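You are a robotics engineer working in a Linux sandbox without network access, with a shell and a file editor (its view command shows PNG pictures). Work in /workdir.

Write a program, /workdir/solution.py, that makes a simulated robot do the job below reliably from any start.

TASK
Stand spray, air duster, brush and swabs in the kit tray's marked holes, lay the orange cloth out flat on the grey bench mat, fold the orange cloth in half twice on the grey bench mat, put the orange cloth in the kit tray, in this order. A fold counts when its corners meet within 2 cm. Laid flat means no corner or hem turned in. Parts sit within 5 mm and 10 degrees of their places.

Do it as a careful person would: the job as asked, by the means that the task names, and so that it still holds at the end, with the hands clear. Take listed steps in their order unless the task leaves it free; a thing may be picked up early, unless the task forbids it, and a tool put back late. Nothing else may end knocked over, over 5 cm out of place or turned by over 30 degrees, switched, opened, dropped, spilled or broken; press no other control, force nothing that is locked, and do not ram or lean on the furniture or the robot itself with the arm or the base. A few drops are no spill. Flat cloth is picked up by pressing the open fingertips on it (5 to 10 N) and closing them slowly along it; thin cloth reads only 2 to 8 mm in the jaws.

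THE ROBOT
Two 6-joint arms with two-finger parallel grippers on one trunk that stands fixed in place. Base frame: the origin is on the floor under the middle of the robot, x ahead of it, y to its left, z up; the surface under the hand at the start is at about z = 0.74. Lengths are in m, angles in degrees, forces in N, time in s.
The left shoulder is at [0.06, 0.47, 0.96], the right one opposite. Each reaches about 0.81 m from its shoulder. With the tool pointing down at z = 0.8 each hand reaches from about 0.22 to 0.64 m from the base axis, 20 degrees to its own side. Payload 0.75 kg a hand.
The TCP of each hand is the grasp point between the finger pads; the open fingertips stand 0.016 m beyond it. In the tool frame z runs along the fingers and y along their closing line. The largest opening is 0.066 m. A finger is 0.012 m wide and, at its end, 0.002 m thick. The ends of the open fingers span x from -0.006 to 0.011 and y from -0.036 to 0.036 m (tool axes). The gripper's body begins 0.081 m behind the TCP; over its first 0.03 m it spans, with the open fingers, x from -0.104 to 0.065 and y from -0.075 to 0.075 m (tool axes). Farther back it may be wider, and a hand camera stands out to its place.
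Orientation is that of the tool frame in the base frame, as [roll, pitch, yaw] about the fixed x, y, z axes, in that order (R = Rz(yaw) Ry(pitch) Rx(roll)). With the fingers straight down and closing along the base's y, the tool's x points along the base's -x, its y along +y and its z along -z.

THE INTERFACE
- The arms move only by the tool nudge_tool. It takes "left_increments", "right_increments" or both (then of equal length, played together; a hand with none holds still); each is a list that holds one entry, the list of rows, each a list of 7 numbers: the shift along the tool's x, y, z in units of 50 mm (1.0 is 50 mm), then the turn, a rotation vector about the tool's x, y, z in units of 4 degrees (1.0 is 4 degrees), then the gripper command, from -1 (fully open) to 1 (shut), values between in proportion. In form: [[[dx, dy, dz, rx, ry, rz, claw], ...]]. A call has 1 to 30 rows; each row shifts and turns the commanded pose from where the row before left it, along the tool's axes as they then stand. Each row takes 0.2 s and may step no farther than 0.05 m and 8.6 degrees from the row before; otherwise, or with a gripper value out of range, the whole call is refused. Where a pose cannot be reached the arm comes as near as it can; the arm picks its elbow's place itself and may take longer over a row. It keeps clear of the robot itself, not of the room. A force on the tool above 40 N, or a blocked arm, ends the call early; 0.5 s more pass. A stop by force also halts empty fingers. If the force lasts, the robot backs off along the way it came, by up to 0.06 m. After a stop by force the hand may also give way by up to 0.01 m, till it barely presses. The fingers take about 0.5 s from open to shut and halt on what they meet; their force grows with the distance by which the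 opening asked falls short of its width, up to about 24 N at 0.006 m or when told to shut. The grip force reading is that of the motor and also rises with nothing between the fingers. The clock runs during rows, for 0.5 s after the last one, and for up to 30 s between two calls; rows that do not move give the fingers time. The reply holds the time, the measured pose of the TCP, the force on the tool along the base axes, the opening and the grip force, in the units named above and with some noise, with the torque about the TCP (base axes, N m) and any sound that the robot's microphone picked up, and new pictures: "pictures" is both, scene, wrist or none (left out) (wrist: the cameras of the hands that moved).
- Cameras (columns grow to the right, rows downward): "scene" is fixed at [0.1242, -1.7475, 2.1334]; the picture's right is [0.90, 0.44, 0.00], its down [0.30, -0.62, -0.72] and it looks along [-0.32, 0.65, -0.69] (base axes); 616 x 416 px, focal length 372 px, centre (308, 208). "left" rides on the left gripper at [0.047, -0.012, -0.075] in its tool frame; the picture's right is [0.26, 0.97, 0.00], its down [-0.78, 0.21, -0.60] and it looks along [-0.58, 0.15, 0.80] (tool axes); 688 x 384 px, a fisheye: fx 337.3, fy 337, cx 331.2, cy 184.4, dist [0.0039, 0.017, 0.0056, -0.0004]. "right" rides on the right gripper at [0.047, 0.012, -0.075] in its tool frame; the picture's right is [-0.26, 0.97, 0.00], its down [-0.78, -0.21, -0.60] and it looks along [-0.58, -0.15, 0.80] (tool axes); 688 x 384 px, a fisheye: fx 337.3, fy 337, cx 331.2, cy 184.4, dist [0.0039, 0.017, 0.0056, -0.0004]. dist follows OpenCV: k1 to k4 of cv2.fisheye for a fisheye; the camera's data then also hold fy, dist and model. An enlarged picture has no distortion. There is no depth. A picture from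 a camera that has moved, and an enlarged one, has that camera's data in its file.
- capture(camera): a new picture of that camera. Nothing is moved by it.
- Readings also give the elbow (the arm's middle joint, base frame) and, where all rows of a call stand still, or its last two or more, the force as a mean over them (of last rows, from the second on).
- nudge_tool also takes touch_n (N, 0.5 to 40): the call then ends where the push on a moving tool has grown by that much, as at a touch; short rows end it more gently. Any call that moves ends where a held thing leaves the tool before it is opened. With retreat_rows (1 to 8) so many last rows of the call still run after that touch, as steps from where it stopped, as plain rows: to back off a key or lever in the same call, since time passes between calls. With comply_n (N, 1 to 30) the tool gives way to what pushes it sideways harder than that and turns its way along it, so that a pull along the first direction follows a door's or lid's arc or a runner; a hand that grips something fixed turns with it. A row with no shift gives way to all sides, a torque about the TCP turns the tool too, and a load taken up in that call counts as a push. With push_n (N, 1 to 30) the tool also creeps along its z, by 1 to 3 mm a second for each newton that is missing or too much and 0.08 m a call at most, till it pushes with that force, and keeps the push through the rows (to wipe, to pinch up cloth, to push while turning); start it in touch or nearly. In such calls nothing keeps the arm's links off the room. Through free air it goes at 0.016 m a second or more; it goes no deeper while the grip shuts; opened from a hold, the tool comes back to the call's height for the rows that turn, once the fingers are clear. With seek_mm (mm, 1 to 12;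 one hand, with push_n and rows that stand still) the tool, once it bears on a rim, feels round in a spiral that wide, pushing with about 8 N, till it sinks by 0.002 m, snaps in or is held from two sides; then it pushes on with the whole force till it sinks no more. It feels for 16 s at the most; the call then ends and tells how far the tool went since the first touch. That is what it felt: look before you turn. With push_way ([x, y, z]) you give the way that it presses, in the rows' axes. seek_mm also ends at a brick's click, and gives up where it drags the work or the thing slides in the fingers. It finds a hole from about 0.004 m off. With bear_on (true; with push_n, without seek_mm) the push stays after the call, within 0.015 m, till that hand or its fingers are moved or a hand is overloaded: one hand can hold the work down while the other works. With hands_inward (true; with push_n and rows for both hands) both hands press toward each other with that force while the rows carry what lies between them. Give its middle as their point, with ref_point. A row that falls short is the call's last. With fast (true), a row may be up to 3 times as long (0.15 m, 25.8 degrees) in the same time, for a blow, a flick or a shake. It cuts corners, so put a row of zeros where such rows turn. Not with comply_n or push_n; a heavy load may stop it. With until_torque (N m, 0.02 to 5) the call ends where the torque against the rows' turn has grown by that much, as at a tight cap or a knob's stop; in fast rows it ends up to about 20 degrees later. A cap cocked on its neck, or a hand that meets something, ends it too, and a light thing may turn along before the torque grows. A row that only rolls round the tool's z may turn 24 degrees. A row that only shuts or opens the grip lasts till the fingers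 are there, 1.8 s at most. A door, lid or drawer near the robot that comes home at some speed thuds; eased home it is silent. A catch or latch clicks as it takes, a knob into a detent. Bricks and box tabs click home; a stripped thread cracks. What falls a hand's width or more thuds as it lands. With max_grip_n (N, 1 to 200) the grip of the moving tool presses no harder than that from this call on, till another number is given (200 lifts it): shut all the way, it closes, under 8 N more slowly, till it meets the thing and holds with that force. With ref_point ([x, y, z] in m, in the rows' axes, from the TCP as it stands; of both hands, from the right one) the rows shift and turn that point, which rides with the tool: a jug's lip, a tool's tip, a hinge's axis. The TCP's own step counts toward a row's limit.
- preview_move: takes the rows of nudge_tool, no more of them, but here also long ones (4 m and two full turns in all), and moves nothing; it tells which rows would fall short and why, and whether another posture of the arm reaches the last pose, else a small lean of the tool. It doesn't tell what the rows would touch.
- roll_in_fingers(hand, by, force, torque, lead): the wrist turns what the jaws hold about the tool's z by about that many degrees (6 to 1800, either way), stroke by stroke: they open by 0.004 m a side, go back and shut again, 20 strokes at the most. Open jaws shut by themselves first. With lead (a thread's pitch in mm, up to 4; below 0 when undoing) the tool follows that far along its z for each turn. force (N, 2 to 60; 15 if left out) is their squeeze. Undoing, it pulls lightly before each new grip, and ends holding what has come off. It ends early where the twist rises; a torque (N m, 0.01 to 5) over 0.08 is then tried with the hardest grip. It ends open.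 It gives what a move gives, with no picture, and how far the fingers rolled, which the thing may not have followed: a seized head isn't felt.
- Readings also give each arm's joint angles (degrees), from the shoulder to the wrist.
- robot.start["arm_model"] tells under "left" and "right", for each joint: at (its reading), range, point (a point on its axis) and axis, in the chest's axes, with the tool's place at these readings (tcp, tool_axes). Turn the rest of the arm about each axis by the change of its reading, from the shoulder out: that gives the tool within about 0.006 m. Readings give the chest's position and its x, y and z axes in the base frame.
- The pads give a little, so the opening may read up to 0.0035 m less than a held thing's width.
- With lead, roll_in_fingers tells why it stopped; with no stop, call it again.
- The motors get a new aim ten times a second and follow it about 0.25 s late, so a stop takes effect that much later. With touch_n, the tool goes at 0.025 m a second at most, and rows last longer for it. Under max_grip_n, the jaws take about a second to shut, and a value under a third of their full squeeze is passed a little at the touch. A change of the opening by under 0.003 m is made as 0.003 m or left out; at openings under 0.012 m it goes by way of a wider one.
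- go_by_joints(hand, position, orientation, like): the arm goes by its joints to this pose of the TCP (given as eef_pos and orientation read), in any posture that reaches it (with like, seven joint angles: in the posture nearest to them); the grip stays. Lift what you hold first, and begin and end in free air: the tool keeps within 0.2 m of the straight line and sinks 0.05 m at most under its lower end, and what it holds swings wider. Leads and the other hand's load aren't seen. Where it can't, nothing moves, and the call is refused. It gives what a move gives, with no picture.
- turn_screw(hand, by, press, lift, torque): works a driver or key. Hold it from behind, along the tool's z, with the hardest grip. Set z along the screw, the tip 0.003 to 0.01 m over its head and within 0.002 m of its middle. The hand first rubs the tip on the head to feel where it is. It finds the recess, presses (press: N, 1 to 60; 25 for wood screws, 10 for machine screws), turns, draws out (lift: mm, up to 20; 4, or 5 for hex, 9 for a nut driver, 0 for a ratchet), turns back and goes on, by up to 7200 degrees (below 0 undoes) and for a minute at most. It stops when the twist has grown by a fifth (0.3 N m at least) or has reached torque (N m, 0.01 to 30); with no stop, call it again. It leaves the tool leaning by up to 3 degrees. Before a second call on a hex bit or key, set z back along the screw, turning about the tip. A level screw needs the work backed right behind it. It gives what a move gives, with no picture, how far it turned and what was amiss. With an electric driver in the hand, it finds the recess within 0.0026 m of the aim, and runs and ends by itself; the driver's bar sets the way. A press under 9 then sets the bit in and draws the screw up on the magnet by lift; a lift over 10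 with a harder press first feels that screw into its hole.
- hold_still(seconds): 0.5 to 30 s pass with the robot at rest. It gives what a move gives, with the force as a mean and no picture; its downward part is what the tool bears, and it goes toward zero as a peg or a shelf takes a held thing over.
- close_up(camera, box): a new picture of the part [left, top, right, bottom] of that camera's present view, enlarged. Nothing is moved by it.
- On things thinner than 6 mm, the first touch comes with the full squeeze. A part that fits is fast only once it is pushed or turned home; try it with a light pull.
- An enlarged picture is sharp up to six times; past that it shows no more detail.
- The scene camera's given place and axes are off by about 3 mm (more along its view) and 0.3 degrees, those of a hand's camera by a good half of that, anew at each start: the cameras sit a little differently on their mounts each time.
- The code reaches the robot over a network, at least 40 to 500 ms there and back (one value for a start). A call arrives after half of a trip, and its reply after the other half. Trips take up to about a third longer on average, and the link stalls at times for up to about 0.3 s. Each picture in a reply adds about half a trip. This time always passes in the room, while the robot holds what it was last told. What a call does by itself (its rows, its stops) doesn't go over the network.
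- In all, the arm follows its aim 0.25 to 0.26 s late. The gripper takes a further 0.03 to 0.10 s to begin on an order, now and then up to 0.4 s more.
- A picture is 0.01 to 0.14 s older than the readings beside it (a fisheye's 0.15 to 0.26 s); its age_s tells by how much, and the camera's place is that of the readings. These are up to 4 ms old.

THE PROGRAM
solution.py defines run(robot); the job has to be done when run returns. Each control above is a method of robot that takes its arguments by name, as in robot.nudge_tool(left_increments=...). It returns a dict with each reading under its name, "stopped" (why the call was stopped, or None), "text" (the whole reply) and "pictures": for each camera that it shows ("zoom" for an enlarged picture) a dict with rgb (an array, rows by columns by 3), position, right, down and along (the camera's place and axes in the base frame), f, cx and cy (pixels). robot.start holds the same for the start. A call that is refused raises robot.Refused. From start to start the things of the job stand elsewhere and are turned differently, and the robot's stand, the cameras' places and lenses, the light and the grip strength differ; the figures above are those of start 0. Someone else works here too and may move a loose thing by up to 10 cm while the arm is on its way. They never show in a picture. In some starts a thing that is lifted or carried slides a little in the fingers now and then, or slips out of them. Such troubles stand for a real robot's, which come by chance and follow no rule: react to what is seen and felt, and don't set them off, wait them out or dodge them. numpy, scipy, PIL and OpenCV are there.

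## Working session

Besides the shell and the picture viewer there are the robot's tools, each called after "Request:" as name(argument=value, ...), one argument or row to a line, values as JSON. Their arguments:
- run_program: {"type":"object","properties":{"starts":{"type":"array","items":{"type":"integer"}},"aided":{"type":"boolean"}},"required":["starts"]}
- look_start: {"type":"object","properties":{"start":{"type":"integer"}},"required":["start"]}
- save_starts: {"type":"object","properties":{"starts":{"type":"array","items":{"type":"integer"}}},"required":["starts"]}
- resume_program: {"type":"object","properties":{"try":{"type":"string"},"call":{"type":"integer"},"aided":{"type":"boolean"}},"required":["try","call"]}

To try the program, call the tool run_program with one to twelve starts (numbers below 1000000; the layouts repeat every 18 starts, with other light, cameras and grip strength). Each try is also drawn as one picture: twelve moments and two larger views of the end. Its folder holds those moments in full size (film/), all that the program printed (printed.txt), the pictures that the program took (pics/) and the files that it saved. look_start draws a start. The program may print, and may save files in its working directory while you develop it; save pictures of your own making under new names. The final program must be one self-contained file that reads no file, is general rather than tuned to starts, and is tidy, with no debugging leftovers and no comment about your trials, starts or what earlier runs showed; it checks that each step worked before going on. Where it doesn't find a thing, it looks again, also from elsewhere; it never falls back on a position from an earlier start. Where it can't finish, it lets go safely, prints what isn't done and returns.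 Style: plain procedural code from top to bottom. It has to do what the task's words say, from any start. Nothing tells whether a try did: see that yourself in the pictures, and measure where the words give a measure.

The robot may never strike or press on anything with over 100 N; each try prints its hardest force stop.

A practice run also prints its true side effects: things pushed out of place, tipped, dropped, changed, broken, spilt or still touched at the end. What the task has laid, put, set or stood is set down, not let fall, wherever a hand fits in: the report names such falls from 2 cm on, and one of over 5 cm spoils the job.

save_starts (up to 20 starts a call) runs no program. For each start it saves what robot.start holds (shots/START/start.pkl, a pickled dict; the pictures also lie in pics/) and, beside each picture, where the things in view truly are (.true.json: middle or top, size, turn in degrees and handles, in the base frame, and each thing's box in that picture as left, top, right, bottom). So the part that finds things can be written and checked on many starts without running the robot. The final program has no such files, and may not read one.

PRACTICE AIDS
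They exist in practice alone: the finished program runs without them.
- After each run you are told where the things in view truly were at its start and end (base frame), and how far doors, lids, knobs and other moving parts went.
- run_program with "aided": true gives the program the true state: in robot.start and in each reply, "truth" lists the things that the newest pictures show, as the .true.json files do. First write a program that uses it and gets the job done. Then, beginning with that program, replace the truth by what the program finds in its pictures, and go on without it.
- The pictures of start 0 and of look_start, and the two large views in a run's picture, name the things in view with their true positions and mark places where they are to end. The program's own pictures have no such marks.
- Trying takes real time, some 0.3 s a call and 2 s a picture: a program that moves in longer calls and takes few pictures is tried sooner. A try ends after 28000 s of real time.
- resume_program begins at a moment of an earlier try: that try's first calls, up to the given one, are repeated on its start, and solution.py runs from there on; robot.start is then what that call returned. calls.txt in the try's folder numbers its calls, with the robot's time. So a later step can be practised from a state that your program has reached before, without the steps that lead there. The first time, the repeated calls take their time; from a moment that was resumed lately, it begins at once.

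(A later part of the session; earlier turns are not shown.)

View /workdir/dev/scenes0.png

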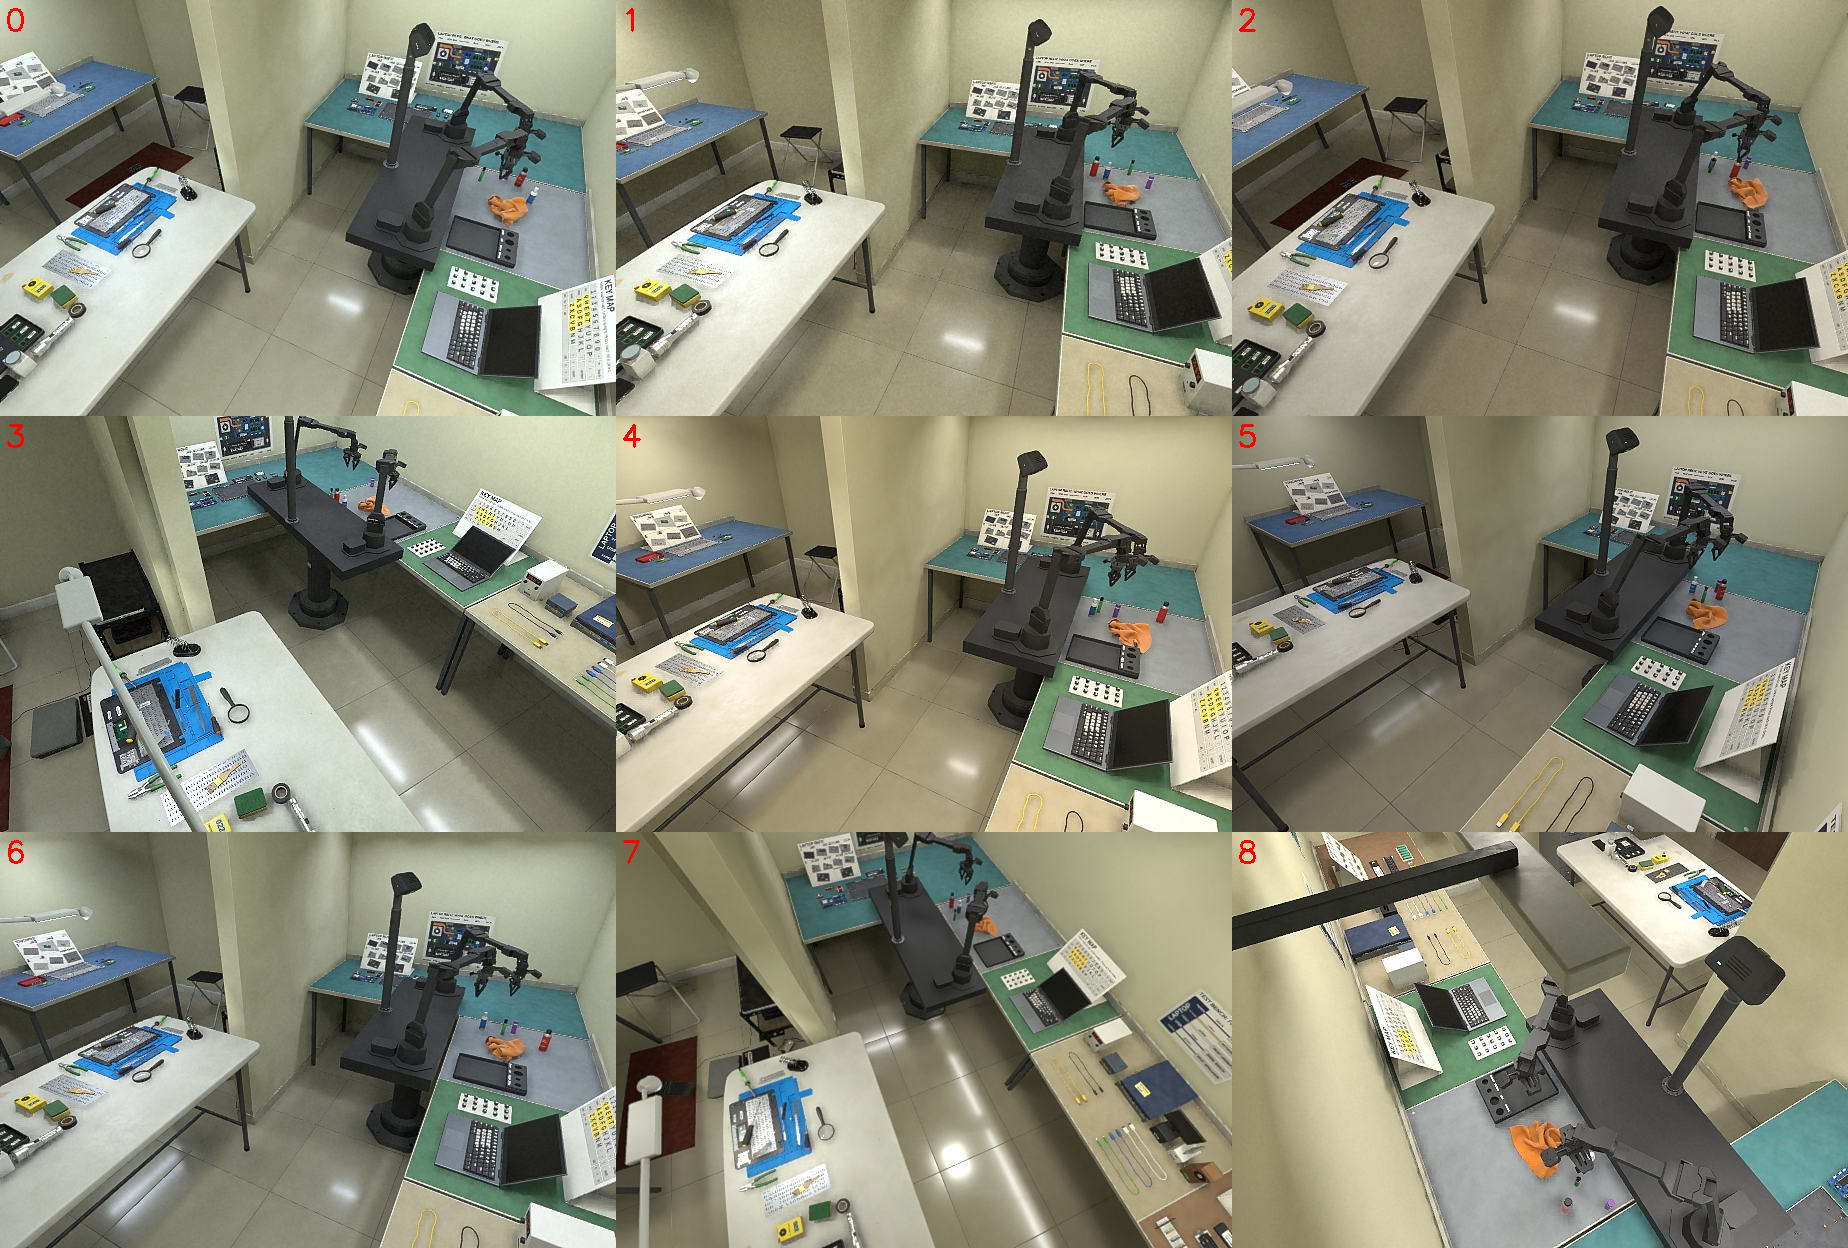

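View /workdir/dev/scenes1.png

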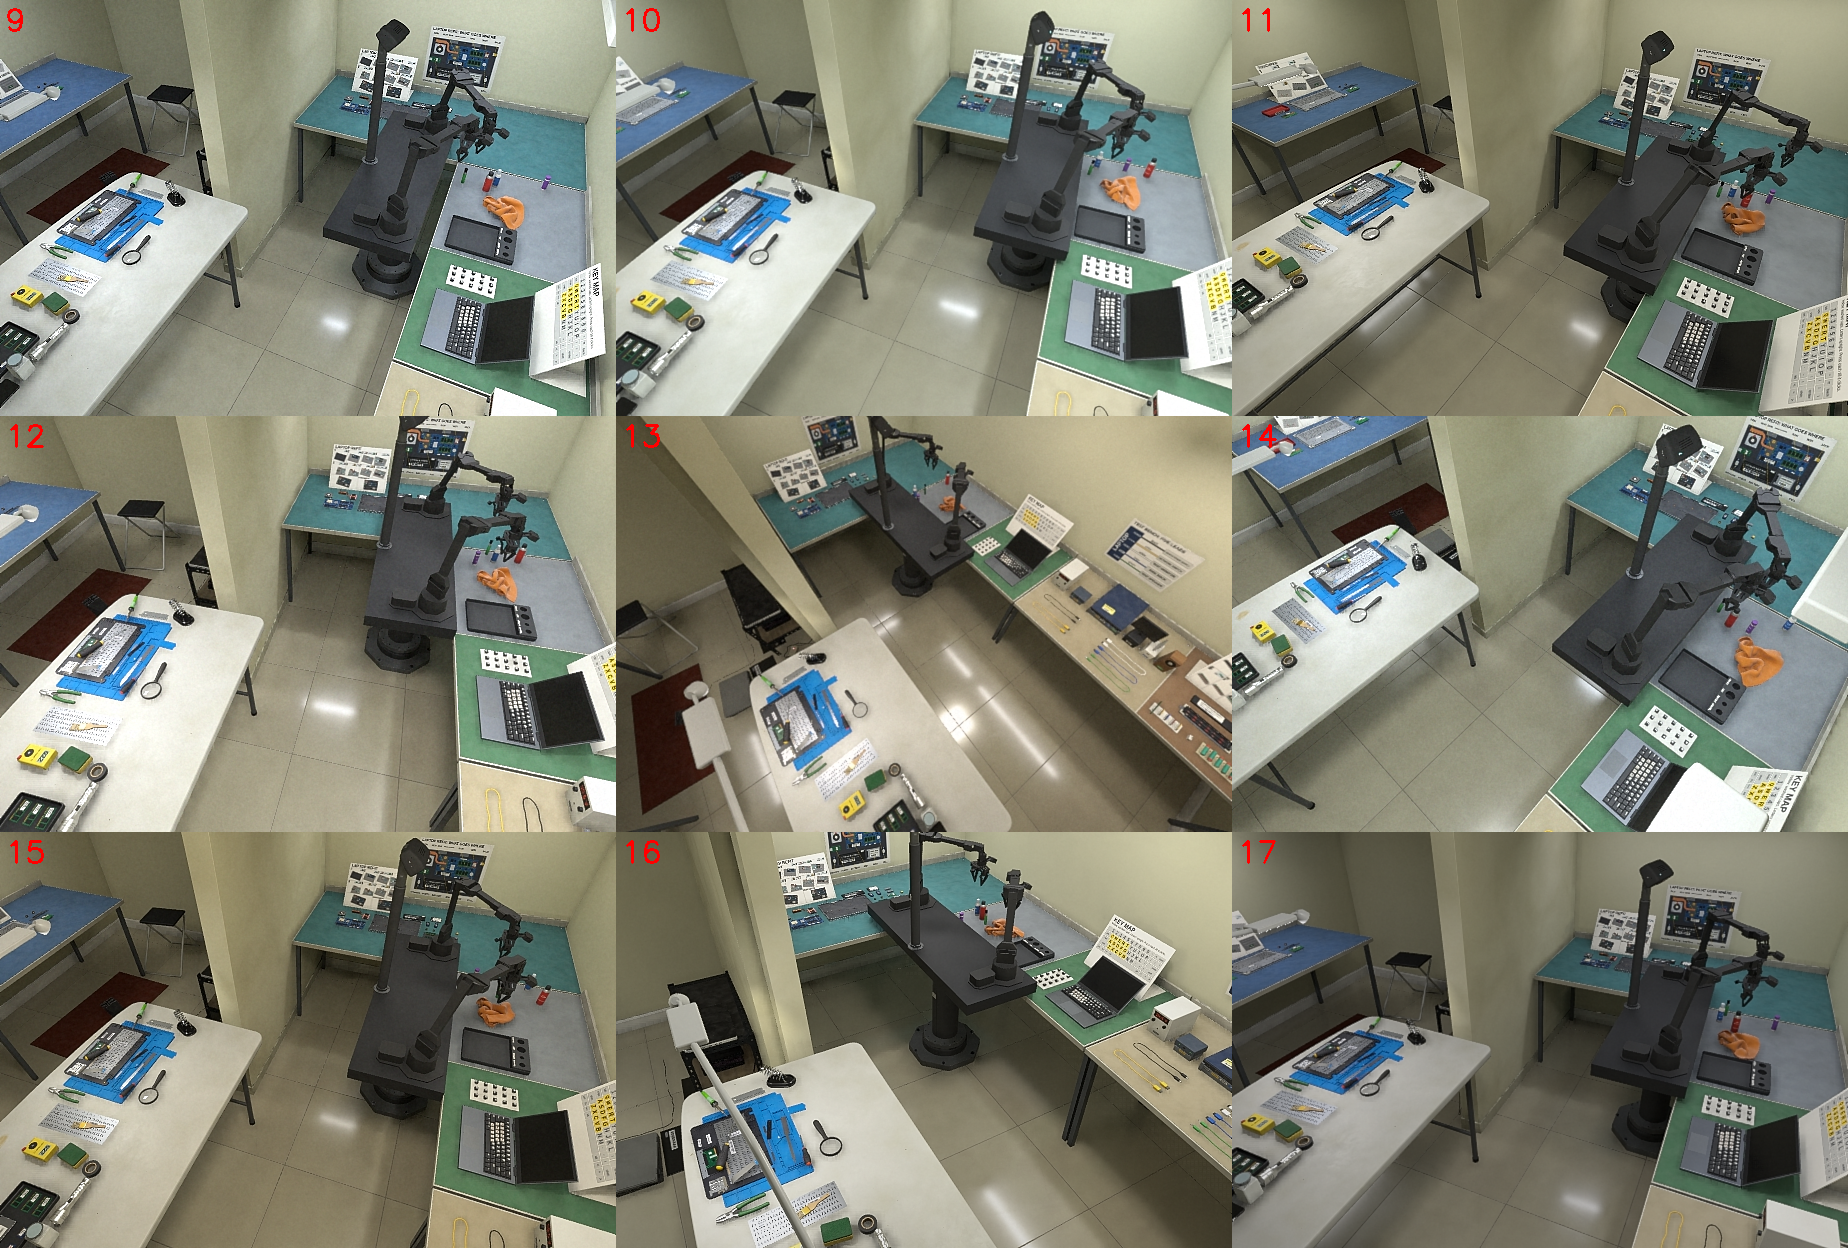

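```bash
cd /workdir; python3 - <<'E'
import cv2, numpy as np
ims=[]
for s in range(1,9):
    a=cv2.imread(f'/workdir/shots/{s}/pics/000_right.png');b=cv2.imread(f'/workdir/shots/{s}/pics/000_left.png')
    im=np.hstack([a,b])
    cv2.putText(im,str(s),(5,30),0,1,(0,0,255),2)
    ims.append(im)
cv2.imwrite(f'/workdir/dev/wr0.png',np.vstack(ims[:4]))
E
```

```text
(no output)
```

View /workdir/dev/wr0.png

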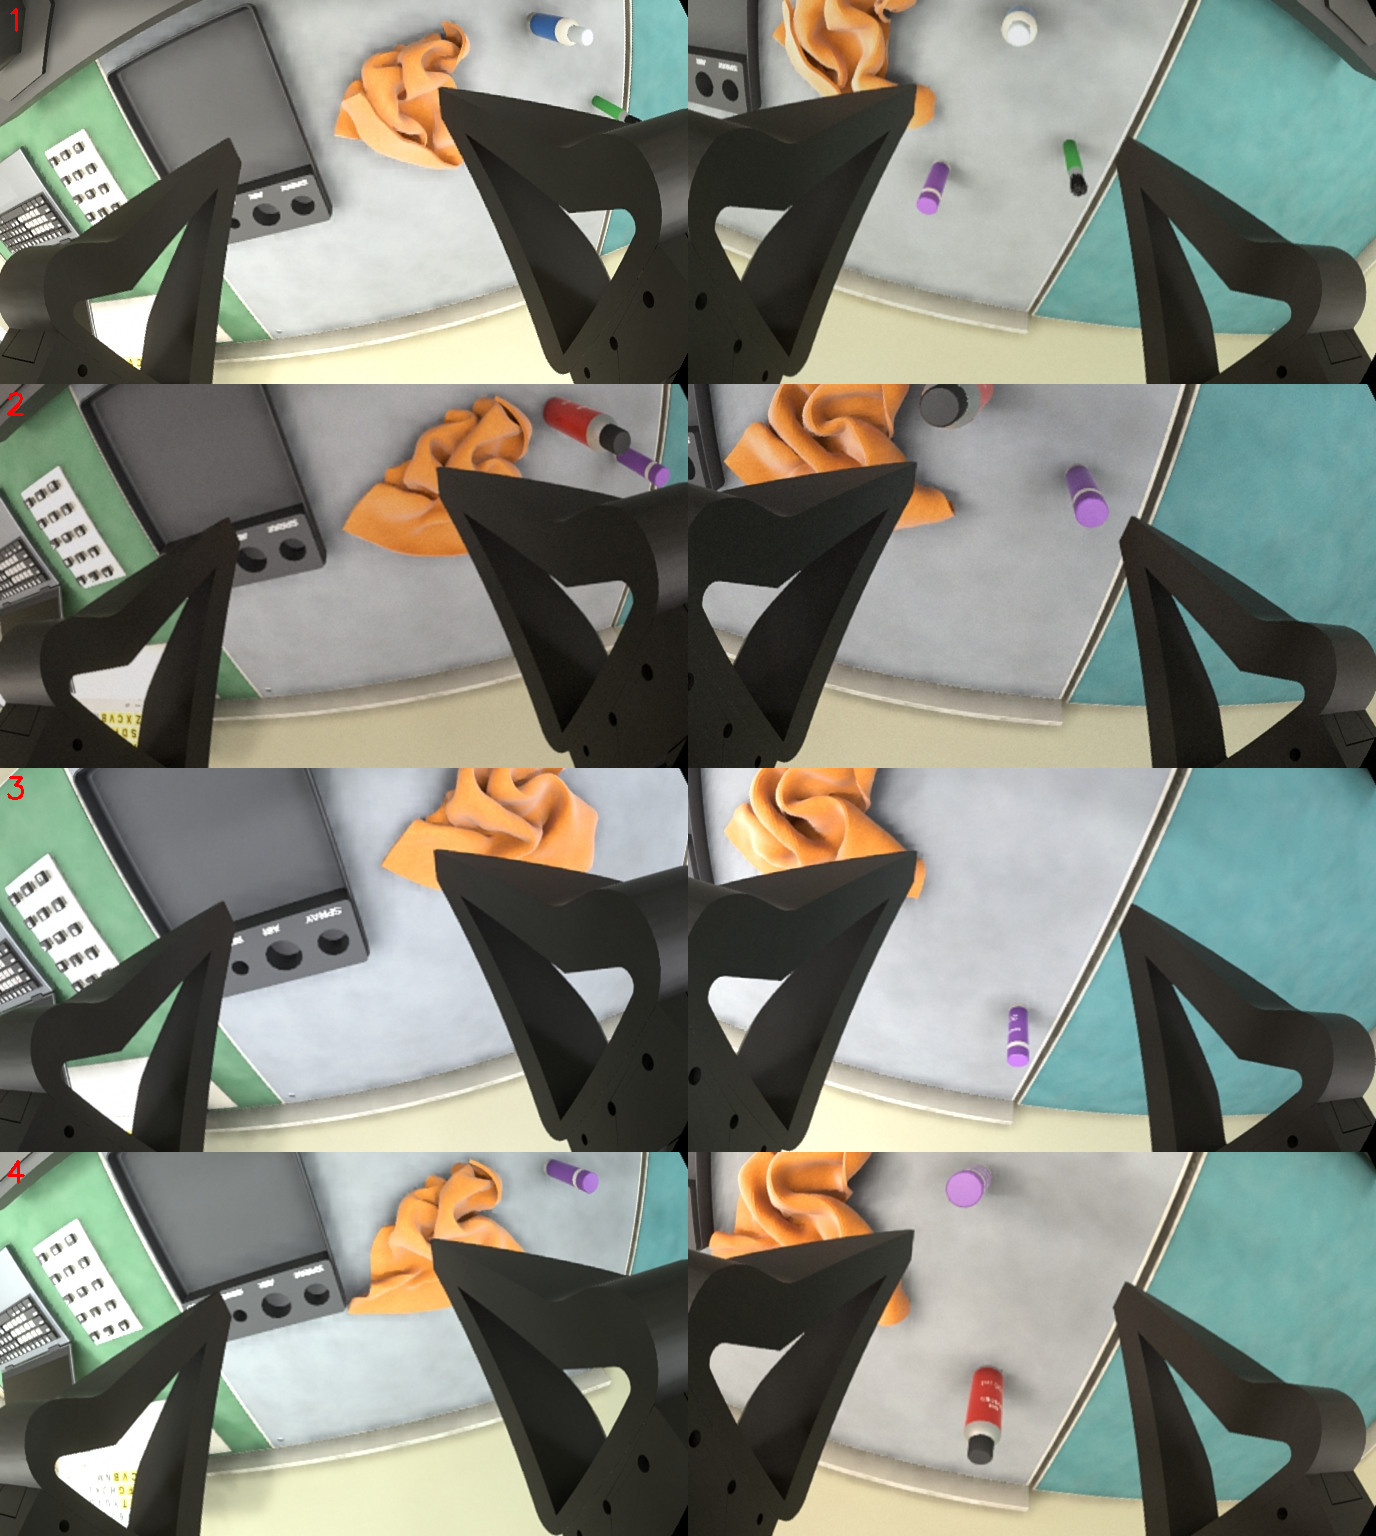

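Request:
look_start(
  start=8,
)

```text
time_s: 0.0
left_eef_pos: [0.3393, 0.0956, 1.0118]
left_orientation: [179.2, -0.6, 179.8]
left_wrist_force: [-0.9, -0.7, 0.8]
left_moment: [0.02, -0.02, 0.01]
left_width: 0.0659
left_grip_force: 0.0
left_joint angles: [53.3, 22.7, 0.0, 67.8, 0.0, 90.6, 53.0]
left_elbow: [0.162, 0.3329, 1.2139]
right_eef_pos: [0.3599, -0.211, 1.0078]
right_orientation: [-179.4, -0.6, -179.9]
right_wrist_force: [0.6, 0.0, 0.6]
right_moment: [0.0, -0.01, -0.01]
right_width: 0.0659
right_grip_force: 0.0
right_joint angles: [40.8, 8.3, 0.0, 89.5, 0.0, 83.1, 40.6]
right_elbow: [0.1369, -0.403, 1.248]
chest position: [-0.0002, 0.0, 0.9601]
chest axes: [[1.0, -0.0002, 0.0], [0.0002, 1.0, 0.0], [0.0, 0.0, 1.0]]
pictures: runs/002_start8/pics/000_scene.png, runs/002_start8/pics/000_right.png, runs/002_start8/pics/000_left.png
```

View /workdir/runs/002_start8/pics/000_scene.png

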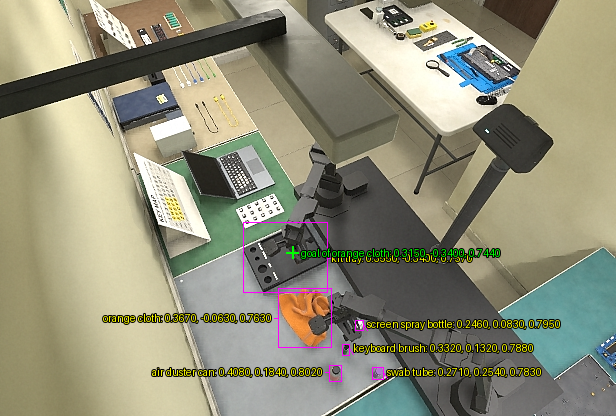

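```bash
cd /workdir; ls -R runs pics | head -30
```

```text
pics:

runs:
002_start8

runs/002_start8:
pics

runs/002_start8/pics:
000_left.json
000_left.png
000_right.json
000_right.png
000_scene.json
000_scene.png
```

```bash
cd /workdir; cat > solution.py <<'E'
import time, os, pickle
import numpy as np
from scipy.spatial.transform import Rotation as Rot

def pose(r, h):
    return np.array(r[h+'_eef_pos'], float), Rot.from_euler('xyz', r[h+'_orientation'], degrees=True).as_matrix()

def rows_to(p0, R0, p1, R1, claw, step=0.04, turn=7.0):
    rv = Rot.from_matrix(R0.T @ R1).as_rotvec()
    n = int(max(1, np.ceil(np.linalg.norm(p1-p0)/step), np.ceil(np.degrees(np.linalg.norm(rv))/turn)))
    rows = []
    for i in range(n):
        R = R0 @ Rot.from_rotvec(rv*i/n).as_matrix()
        rows.append([*(R.T@(p1-p0)/n/0.05), *(np.degrees(rv)/n/4), claw])
    return [[float(v) for v in r] for r in rows]

DOWN = np.diag([-1., 1., -1.])
def run(robot):
    print(os.getcwd())
    print(robot.start.keys())
    print(robot.start.get('truth'))
    r = robot.start
    t=time.time()
    z = robot.close_up(camera='scene', box=[430,150,580,290])
    print(time.time()-t, z.keys(), z['text'], {k:(v.shape if k=='rgb' else v) for k,v in z['pictures']['zoom'].items()})
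    z = robot.close_up(camera='scene', box=[440,205,530,275])
    print({k:(v.shape if k=='rgb' else v) for k,v in z['pictures']['zoom'].items()})
    for i in range(3):
        t=time.time()
        r = robot.nudge_tool(right_increments=[[[0,0,0,0,0,0,-1]]*3])
        print(time.time()-t, r['time_s'], r['right_eef_pos'], r['right_orientation'], r['right_wrist_force'])
    print(r['text'])
    print(r.keys())
    p, R = pose(r, 'right')
    for tgt in ([0.40,-0.29,0.95],[0.45,-0.29,0.86]):
        t=time.time()
        p1=np.array(tgt)
        r = robot.nudge_tool(right_increments=[rows_to(p,R,p1,DOWN,-1)], pictures='wrist')
        p,R=p1,DOWN
        print(time.time()-t, tgt, r['time_s'], r['right_eef_pos'], r['right_orientation'], r['right_wrist_force'])
        for i in range(3):
            r = robot.nudge_tool(right_increments=[[[0,0,0,0,0,0,-1]]*3])
            print(r['time_s'], r['right_eef_pos'], r['right_orientation'], r['right_wrist_force'])
        z=robot.capture(camera='right')
        print(z['text'], z.get('truth'))
        z=robot.close_up(camera='right', box=[150,0,550,250])
        print({k:(v.shape if k=='rgb' else v) for k,v in z['pictures']['zoom'].items()})
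    p, R = pose(r, 'left')
    r = robot.nudge_tool(left_increments=[rows_to(p,R,np.array([0.30,0.2,0.98]),DOWN,1)], pictures='wrist')
    r = robot.nudge_tool(left_increments=[[[0,0,0,0,0,0,1]]*3], pictures='wrist')
    print(r['text'])
    z=robot.close_up(camera='left', box=[150,0,550,250])
    z=robot.close_up(camera='left', box=[0,0,688,384])
    print({k:(v.shape if k=='rgb' else v) for k,v in z['pictures']['zoom'].items()})
    p, R = pose(r, 'left')
    z=robot.preview_move(left_increments=[rows_to(p,R,np.array([0.715,0.263,0.8]),DOWN,1,step=1,turn=100)])
    print(z)
    z = robot.close_up(camera='scene', box=[470,160,560,235])
E
```

```text
(no output)
```

Request:
run_program(
  starts=[0],
  aided=true,
)

```text
start 0: the program ran to its end; ended at 18 s after 23 calls; force stops 0; side effects: none; picture: runs/003_start0/film.png
truly, at the start (base frame, m): screen spray bottle middle [0.547, 0.112, 0.795], turned 65.0 degrees; air duster can middle [0.482, 0.249, 0.802], turned -32.0 degrees; keyboard brush middle [0.28, 0.198, 0.788], turned -90.0 degrees; swab tube middle [0.412, 0.275, 0.783], turned 47.0 degrees; orange cloth middle [0.438, -0.013, 0.761], its own corners [[0.341, 0.014, 0.764], [0.435, -0.032, 0.743], [0.41, -0.093, 0.793], [0.514, 0.125, 0.743]], 30% lying open; grey bench mat top [0.484, -0.048, 0.74], turned -90.0 degrees; kit tray top [0.315, -0.29, 0.744], turned -90.0 degrees; kit tray middle [0.355, -0.29, 0.757], turned -90.0 degrees
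truly, at the end (base frame, m): screen spray bottle middle [0.547, 0.112, 0.795], turned 65.0 degrees; air duster can middle [0.482, 0.249, 0.802], turned -32.0 degrees; keyboard brush middle [0.28, 0.198, 0.788], turned -90.0 degrees; swab tube middle [0.412, 0.275, 0.783], turned 47.0 degrees; orange cloth middle [0.438, -0.013, 0.761], its own corners [[0.341, 0.014, 0.764], [0.435, -0.032, 0.743], [0.41, -0.093, 0.793], [0.514, 0.125, 0.743]], 30% lying open; grey bench mat top [0.484, -0.048, 0.74], turned -90.0 degrees; kit tray top [0.315, -0.29, 0.744], turned -90.0 degrees; kit tray middle [0.355, -0.29, 0.757], turned -90.0 degrees; key cap middle [0.435, -0.527, 0.757], turned -90.0 degrees; key cap middle [0.395, -0.527, 0.757], turned -90.0 degrees; key cap middle [0.355, -0.527, 0.757], turned -90.0 degrees; key cap middle [0.315, -0.527, 0.757], turned -90.0 degrees; key cap middle [0.435, -0.565, 0.757], turned 180.0 degrees; key cap middle [0.395, -0.565, 0.757], turned -90.0 degrees; key cap middle [0.355, -0.565, 0.757], turned 0.0 degrees; white drying board middle [0.355, -0.565, 0.749], turned -90.0 degrees
w 1: joint 2 at its end (1 is at the shoulder); short by 0.105 m and 0.0 degrees; no clear posture reaches the last pose from here)', 'truth': [{'name': 'screen spray bottle', 'centre': [0.547, 0.112, 0.795], 'size': [0.031, 0.031, 0.11], 'yaw': 65.0, 'tilt': 0, 'foot_top_z': [0.74, 0.85]}, {'name': 'air duster can', 'centre': [0.482, 0.249, 0.802], 'size': [0.038, 0.038, 0.124], 'yaw': -32.0, 'tilt': 0, 'foot_top_z': [0.74, 0.864]}, {'name': 'keyboard brush', 'centre': [0.28, 0.198, 0.788], 'size': [0.019, 0.019, 0.097], 'yaw': -90.0, 'tilt': 0, 'foot_top_z': [0.74, 0.837]}, {'name': 'orange cloth', 'centre': [0.438, -0.013, 0.761], 'corners':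 [[0.532, -0.005, 0.757], [0.514, 0.125, 0.758], [0.341, 0.014, 0.764], [0.427, -0.118, 0.774]], 'top_z': 0.802, 'own_corners': [[0.341, 0.014, 0.764], [0.435, -0.032, 0.743], [0.41, -0.093, 0.793], [0.514, 0.125, 0.743]], 'lies_open': 0.3}, {'name': 'grey bench mat', 'top': [0.484, -0.048, 0.74], 'size': [0.74, 0.676], 'yaw': -90.0}, {'name': 'kit tray', 'top': [0.315, -0.29, 0.744], 'size': [0.212, 0.22], 'yaw': -90.0}, {'name': 'kit tray', 'centre': [0.355, -0.29, 0.757], 'size': [0.222, 0.31, 0.034], 'yaw': -90.0, 'tilt': 0, 'foot_top_z': [0.74, 0.774]}, {'name': 'key cap', 'centre': [0.435, -0.527, 0.757], 'size': [0.016, 0.016, 0.006], 'yaw': -90.0, 'tilt': 0, 'foot_top_z': [0.754, 0.76]}, {'name': 'key cap', 'centre': [0.395, -0.527, 0.757], 'size': [0.016, 0.016, 0.006], 'yaw': -90.0, 'tilt': 0, 'foot_top_z': [0.754, 0.76]}, {'name': 'key cap', 'centre': [0.355, -0.527, 0.757], 'size': [0.016, 0.016, 0.006], 'yaw': -90.0, 'tilt': 0, 'foot_top_z': [0.754, 0.76]}, {'name': 'key cap', 'centre': [0.315, -0.527, 0.757], 'size': [0.016, 0.016, 0.006], 'yaw': -90.0, 'tilt': 0, 'foot_top_z': [0.754, 0.76]}, {'name': 'key cap', 'centre': [0.435, -0.565, 0.757], 'size': [0.016, 0.016, 0.006], 'yaw': 180.0, 'tilt': 0, 'foot_top_z': [0.754, 0.76]}, {'name': 'key cap', 'centre': [0.395, -0.565, 0.757], 'size': [0.016, 0.016, 0.006], 'yaw': -90.0, 'tilt': 0, 'foot_top_z': [0.754, 0.76]}, {'name': 'key cap', 'centre': [0.355, -0.565, 0.757], 'size': [0.016, 0.016, 0.006], 'yaw': 0.0, 'tilt': 0, 'foot_top_z': [0.754, 0.76]}, {'name': 'key cap', 'centre': [0.275, -0.527, 0.757], 'size': [0.016, 0.016, 0.006], 'yaw': 0.0, 'tilt': 0, 'foot_top_z': [0.754, 0.76]}, {'name': 'white drying board', 'centre': [0.355, -0.565, 0.749], 'size': [0.12, 0.204, 0.018], 'yaw': -90.0, 'tilt': 0,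 'foot_top_z': [0.74, 0.758]}], 'pictures': {}}
```

```bash
cd /workdir; ls -R runs/003_start0; sed -e "s/'truth': \[.*//" runs/003_start0/printed.txt | cut -c1-700; cat runs/003_start0/calls.txt | cut -c1-200
```

```text
runs/003_start0:
calls.txt
film
film.png
pics
printed.txt
solution.py

runs/003_start0/film:
00_0s.png
01_0s.png
02_6s.png
03_6s.png
04_6s.png
05_11s.png
06_11s.png
07_16s.png
08_16s.png
09_16s.png
10_18s.png
11_18s.png

runs/003_start0/pics:
000_left.json
000_left.png
000_right.json
000_right.png
000_scene.json
000_scene.png
001_zoom.json
001_zoom.png
002_zoom.json
002_zoom.png
006_right.json
006_right.png
011_right.json
011_right.png
012_zoom.json
012_zoom.png
013_right.json
013_right.png
018_right.json
018_right.png
019_zoom.json
019_zoom.png
020_left.json
020_left.png
022_left.json
022_left.png
023_zoom.json
023_zoom.png
024_zoom.json
024_zoom.png
026_zoom.json
026_zoom.png
/workdir/runs/003_start0
dict_keys(['stopped', 'text', 'time_s', 'left_eef_pos', 'left_orientation', 'left_wrist_force', 'left_moment', 'left_width', 'left_grip_force', 'left_joint angles', 'left_elbow', 'right_eef_pos', 'right_orientation', 'right_wrist_force', 'right_moment', 'right_width', 'right_grip_force', 'right_joint angles', 'right_elbow', 'chest position', 'chest axes', 'truth', 'pictures', 'arm_model'])
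[{'name': 'screen spray bottle', 'centre': [0.547, 0.112, 0.795], 'size': [0.031, 0.031, 0.11], 'yaw': 65.0, 'tilt': 0, 'foot_top_z': [0.74, 0.85]}, {'name': 'air duster can', 'centre': [0.482, 0.249, 0.802], 'size': [0.038, 0.038, 0.124], 'yaw': -32.0, 'tilt': 0, 'foot_top_z': [0.74, 0.864]}, {'name': 'keyboard brush', 'centre': [0.28, 0.198, 0.788], 'size': [0.019, 0.019, 0.097], 'yaw': -90.0, 'tilt': 0, 'foot_top_z': [0.74, 0.837]}, {'name': 'swab tube', 'centre': [0.412, 0.275, 0.783], 'size': [0.026, 0.026, 0.086], 'yaw': 47.0, 'tilt': 0, 'foot_top_z': [0.74, 0.826]}, {'name': 'orange cloth', 'centre': [0.438, -0.013, 0.761], 'corners': [[0.532, -0.005, 0.757], [0.514, 0.125, 0.758], [0
1.0526700019836426 dict_keys(['stopped', 'text', '2.97 times; it has an f, cx and cy of its own', 'truth', 'pictures']) 2.97 times; it has an f, cx and cy of its own {'position': array([ 0.1242, -1.7475,  2.1334]), 'right': array([0.8982, 0.4395, 0.    ]), 'down': array([ 0.3039, -0.6211, -0.7224]), 'along': array([-0.3175,  0.6489, -0.6915]), 'f': 1106.2, 'cx': -277.4, 'cy': 172.3, 'age_s': 0.04, 'rgb': (416, 616, 3)}
{'position': array([ 0.1242, -1.7475,  2.1334]), 'right': array([0.8982, 0.4395, 0.    ]), 'down': array([ 0.3039, -0.6211, -0.7224]), 'along': array([-0.3175,  0.6489, -0.6915]), 'f': 2212.4, 'cx': -743.9, 'cy': 17.8, 'age_s': 0.048, 'rgb': (416, 616, 3)}
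0.7189693450927734 1.4 [0.3263, -0.1339, 1.0579] [-179.2, -0.5, -179.8] [0.9, 0.3, 0.0]
0.7126097679138184 2.6 [0.3263, -0.1339, 1.0579] [-179.2, -0.5, -179.8] [0.2, 0.4, -0.2]
0.7026402950286865 3.8 [0.3263, -0.1339, 1.0579] [-179.2, -0.5, -179.8] [-0.5, 2.0, -0.1]
time_s: 3.8
left_eef_pos: [0.3779, 0.1775, 0.9969]
left_orientation: [179.3, -0.7, 179.9]
left_wrist_force: [0.7, -0.2, 0.8]
left_mean force: [0.1, -0.16, -0.21]
left_moment: [-0.05, 0.0, -0.01]
left_width: 0.0661
left_grip_force: 0.2
left_joint angles: [42.6, 15.5, 0.0, 81.5, 0.0, 84.0, 42.4]
left_elbow: [0.161, 0.3769, 1.233]
right_eef_pos: [0.3263, -0.1339, 1.0579]
right_orientation: [-179.2, -0.5, -179.8]
right_wrist_force: [-0.5, 2.0, -0.1]
right_mean force: [0.28, 0.04, -0.22]
right_moment: [0.02, -0.03, -0.03]
right_width: 0.0661
right_grip_force: 0.0
right_joint angles: [51.6, 14.6, 0.0, 71.2, 0.0, 95.2, 51.3]
right_elbow: [0.1431, -0.366, 1.2349]
right joints allow a turn about the tool's z of: [120.0, -220.0]
chest position: [0.0001, -0.0001, 0.96]
chest axes: [[1.0, 0.0, 0.0], [0.0, 1.0, 0.0], [0.0, 0.0, 1.0]]
dict_keys(['stopped', 'text', 'time_s', 'left_eef_pos', 'left_orientation', 'left_wrist_force', 'left_mean force', 'left_moment', 'left_width', 'left_grip_force', 'left_joint angles', 'left_elbow', 'right_eef_pos', 'right_orientation', 'right_wrist_force', 'right_mean force', 'right_moment', 'right_width', 'right_grip_force', 'right_joint angles', 'right_elbow', "right joints allow a turn about the tool's z of", 'chest position', 'chest axes', 'truth', 'pictures'])
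2.851529121398926 [0.4, -0.29, 0.95] 5.6 [0.3991, -0.2884, 0.9472] [179.9, -0.5, 180.0] [2.8, 2.7, 0.3]
6.9 [0.3989, -0.2885, 0.9469] [179.9, -0.5, 180.0] [2.1, 1.7, -0.3]
8.1 [0.3988, -0.2885, 0.9468] [179.9, -0.5, 180.0] [2.0, 1.4, 0.9]
9.2 [0.3987, -0.2886, 0.9467] [179.9, -0.6, 180.0] [2.7, 1.7, -0.3]
taken [{'name': 'screen spray bottle', 'centre': [0.547, 0.112, 0.795], 'size': [0.031, 0.031, 0.11], 'yaw': 65.0, 'tilt': 0, 'foot_top_z': [0.74, 0.85]}, {'name': 'air duster can', 'centre': [0.482, 0.249, 0.802], 'size': [0.038, 0.038, 0.124], 'yaw': -32.0, 'tilt': 0, 'foot_top_z': [0.74, 0.864]}, {'name': 'keyboard brush', 'centre': [0.28, 0.198, 0.788], 'size': [0.019, 0.019, 0.097], 'yaw': -90.0, 'tilt': 0, 'foot_top_z': [0.74, 0.837]}, {'name': 'swab tube', 'centre': [0.412, 0.275, 0.783], 'size': [0.026, 0.026, 0.086], 'yaw': 47.0, 'tilt': 0, 'foot_top_z': [0.74, 0.826]}, {'name': 'orange cloth', 'centre': [0.438, -0.013, 0.761], 'corners': [[0.532, -0.005, 0.757], [0.514, 0.125, 0.75
{'position': array([ 0.3526, -0.2767,  1.0235]), 'right': array([ 0.2567,  0.9665, -0.0014]), 'down': array([ 0.7819, -0.2068,  0.5881]), 'along': array([ 0.5681, -0.152 , -0.8088]), 'f': 454.2, 'cx': 302.2, 'cy': 454.4, 'age_s': 0.169, 'rgb': (688, 688, 3)}
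2.157810926437378 [0.45, -0.29, 0.86] 10.7 [0.4432, -0.2936, 0.8581] [179.9, -0.7, -179.9] [-2.7, -0.8, 0.0]
12.0 [0.4438, -0.2932, 0.8578] [179.8, -0.6, -179.9] [-2.4, -1.1, 0.7]
13.2 [0.4441, -0.2931, 0.8579] [179.8, -0.6, -179.9] [-2.4, -1.3, 0.2]
14.4 [0.4444, -0.2929, 0.858] [179.8, -0.5, -179.9] [-2.2, -0.5, -0.2]
taken [{'name': 'screen spray bottle', 'centre': [0.547, 0.112, 0.795], 'size': [0.031, 0.031, 0.11], 'yaw': 65.0, 'tilt': 0, 'foot_top_z': [0.74, 0.85]}, {'name': 'air duster can', 'centre': [0.482, 0.249, 0.802], 'size': [0.038, 0.038, 0.124], 'yaw': -32.0, 'tilt': 0, 'foot_top_z': [0.74, 0.864]}, {'name': 'keyboard brush', 'centre': [0.28, 0.198, 0.788], 'size': [0.019, 0.019, 0.097], 'yaw': -90.0, 'tilt': 0, 'foot_top_z': [0.74, 0.837]}, {'name': 'swab tube', 'centre': [0.412, 0.275, 0.783], 'size': [0.026, 0.026, 0.086], 'yaw': 47.0, 'tilt': 0, 'foot_top_z': [0.74, 0.826]}, {'name': 'orange cloth', 'centre': [0.438, -0.013, 0.761], 'corners': [[0.532, -0.005, 0.757], [0.514, 0.125, 0.75
{'position': array([ 0.3985, -0.2812,  0.9348]), 'right': array([0.2553, 0.9669, 0.0012]), 'down': array([ 0.7817, -0.2071,  0.5882]), 'along': array([ 0.569 , -0.1492, -0.8087]), 'f': 454.2, 'cx': 302.2, 'cy': 454.4, 'age_s': 0.157, 'rgb': (688, 688, 3)}
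time_s: 17.1
left_eef_pos: [0.3011, 0.1989, 0.9783]
left_orientation: [179.6, -0.3, 179.9]
left_wrist_force: [2.1, -1.9, 0.4]
left_mean force: [2.46, -2.38, 0.31]
left_moment: [0.06, 0.1, 0.03]
left_width: 0.0
left_grip_force: 18.6
left_joint angles: [48.3, 3.0, 0.0, 102.2, 0.0, 75.4, 48.2]
left_elbow: [0.1101, 0.414, 1.2559]
right_eef_pos: [0.4449, -0.2925, 0.8581]
right_orientation: [179.8, -0.4, -179.9]
right_wrist_force: [-2.5, -1.0, 1.0]
right_mean force: [-2.43, -0.69, 0.5]
right_moment: [-0.05, 0.04, 0.0]
right_width: 0.0661
right_grip_force: 0.0
right_joint angles: [24.5, 22.4, 0.0, 99.2, 0.5, 58.8, 24.1]
right_elbow: [0.2141, -0.4, 1.2149]
left joints allow a turn about the tool's z of: [220.0, -120.0]
chest position: [0.0001, -0.0001, 0.96]
chest axes: [[1.0, 0.0, 0.0], [0.0, 1.0, 0.0], [0.0, 0.0, 1.0]]
{'position': array([0.2548, 0.1852, 1.0541]), 'right': array([-0.2541,  0.9672,  0.0083]), 'down': array([0.7801, 0.1998, 0.5928]), 'along': array([ 0.5717,  0.1571, -0.8053]), 'f': 160.4, 'cx': 343.9, 'cy': 343.9, 'age_s': 0.194, 'rgb': (688, 688, 3)}
{'stopped': None, 'text': 'left hand would fall short: row 1 (row 1: joint 2 at its end (1 is at the shoulder); short by 0.105 m and 0.0 degrees; no clear posture reaches the last pose from here)', 'left hand would fall short': 'row 1 (row 1: joint 2 at its end (1 is at the shoulder); short by 0.105 m and 0.0 degrees; no clear posture reaches the last pose from here)', 
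1 0.1 s close_up
2 0.2 s close_up
3 1.4 s nudge_tool
4 2.6 s nudge_tool
5 3.8 s nudge_tool
6 5.6 s nudge_tool
7 6.9 s nudge_tool
8 8.1 s nudge_tool
9 9.2 s nudge_tool
10 9.3 s capture
11 9.5 s close_up
12 10.7 s nudge_tool
13 12.0 s nudge_tool
14 13.2 s nudge_tool
15 14.4 s nudge_tool
16 14.4 s capture
17 14.6 s close_up
18 15.8 s nudge_tool
19 17.1 s nudge_tool
20 17.2 s close_up
21 17.3 s close_up
22 17.4 s preview_move
23 17.5 s close_up
```

```bash
cd /workdir; cat > dev/mont.py <<'E'
import sys, cv2, numpy as np, os
def mont(files, out, cols=3, h=None, label=True):
    ims=[]
    for f in files:
        im=cv2.imread(f) if isinstance(f,str) else f
        if h: im=cv2.resize(im,(int(im.shape[1]*h/im.shape[0]),h),interpolation=cv2.INTER_AREA if h<im.shape[0] else cv2.INTER_CUBIC)
        if label and isinstance(f,str): cv2.putText(im,os.path.basename(f)[:-4],(4,16),0,0.55,(0,0,255),2)
        ims.append(im)
    H=max(i.shape[0] for i in ims);W=max(i.shape[1] for i in ims)
    rows=(len(ims)+cols-1)//cols
    M=np.zeros((rows*H,cols*W,3),np.uint8)
    for k,i in enumerate(ims):
        M[k//cols*H:k//cols*H+i.shape[0],k%cols*W:k%cols*W+i.shape[1]]=i
    cv2.imwrite(out,M)
if __name__=='__main__':
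    mont(sys.argv[4:],sys.argv[1],int(sys.argv[2]),int(sys.argv[3]) or None)
E
P=runs/003_start0/pics; python3 dev/mont.py dev/m.png 3 0 $P/001_zoom.png $P/002_zoom.png $P/026_zoom.png $P/011_right.png $P/018_right.png $P/022_left.png;  python3 dev/mont.py dev/m2.png 2 0 $P/012_zoom.png $P/019_zoom.png $P/023_zoom.png $P/024_zoom.png
```

```text
(no output)
```

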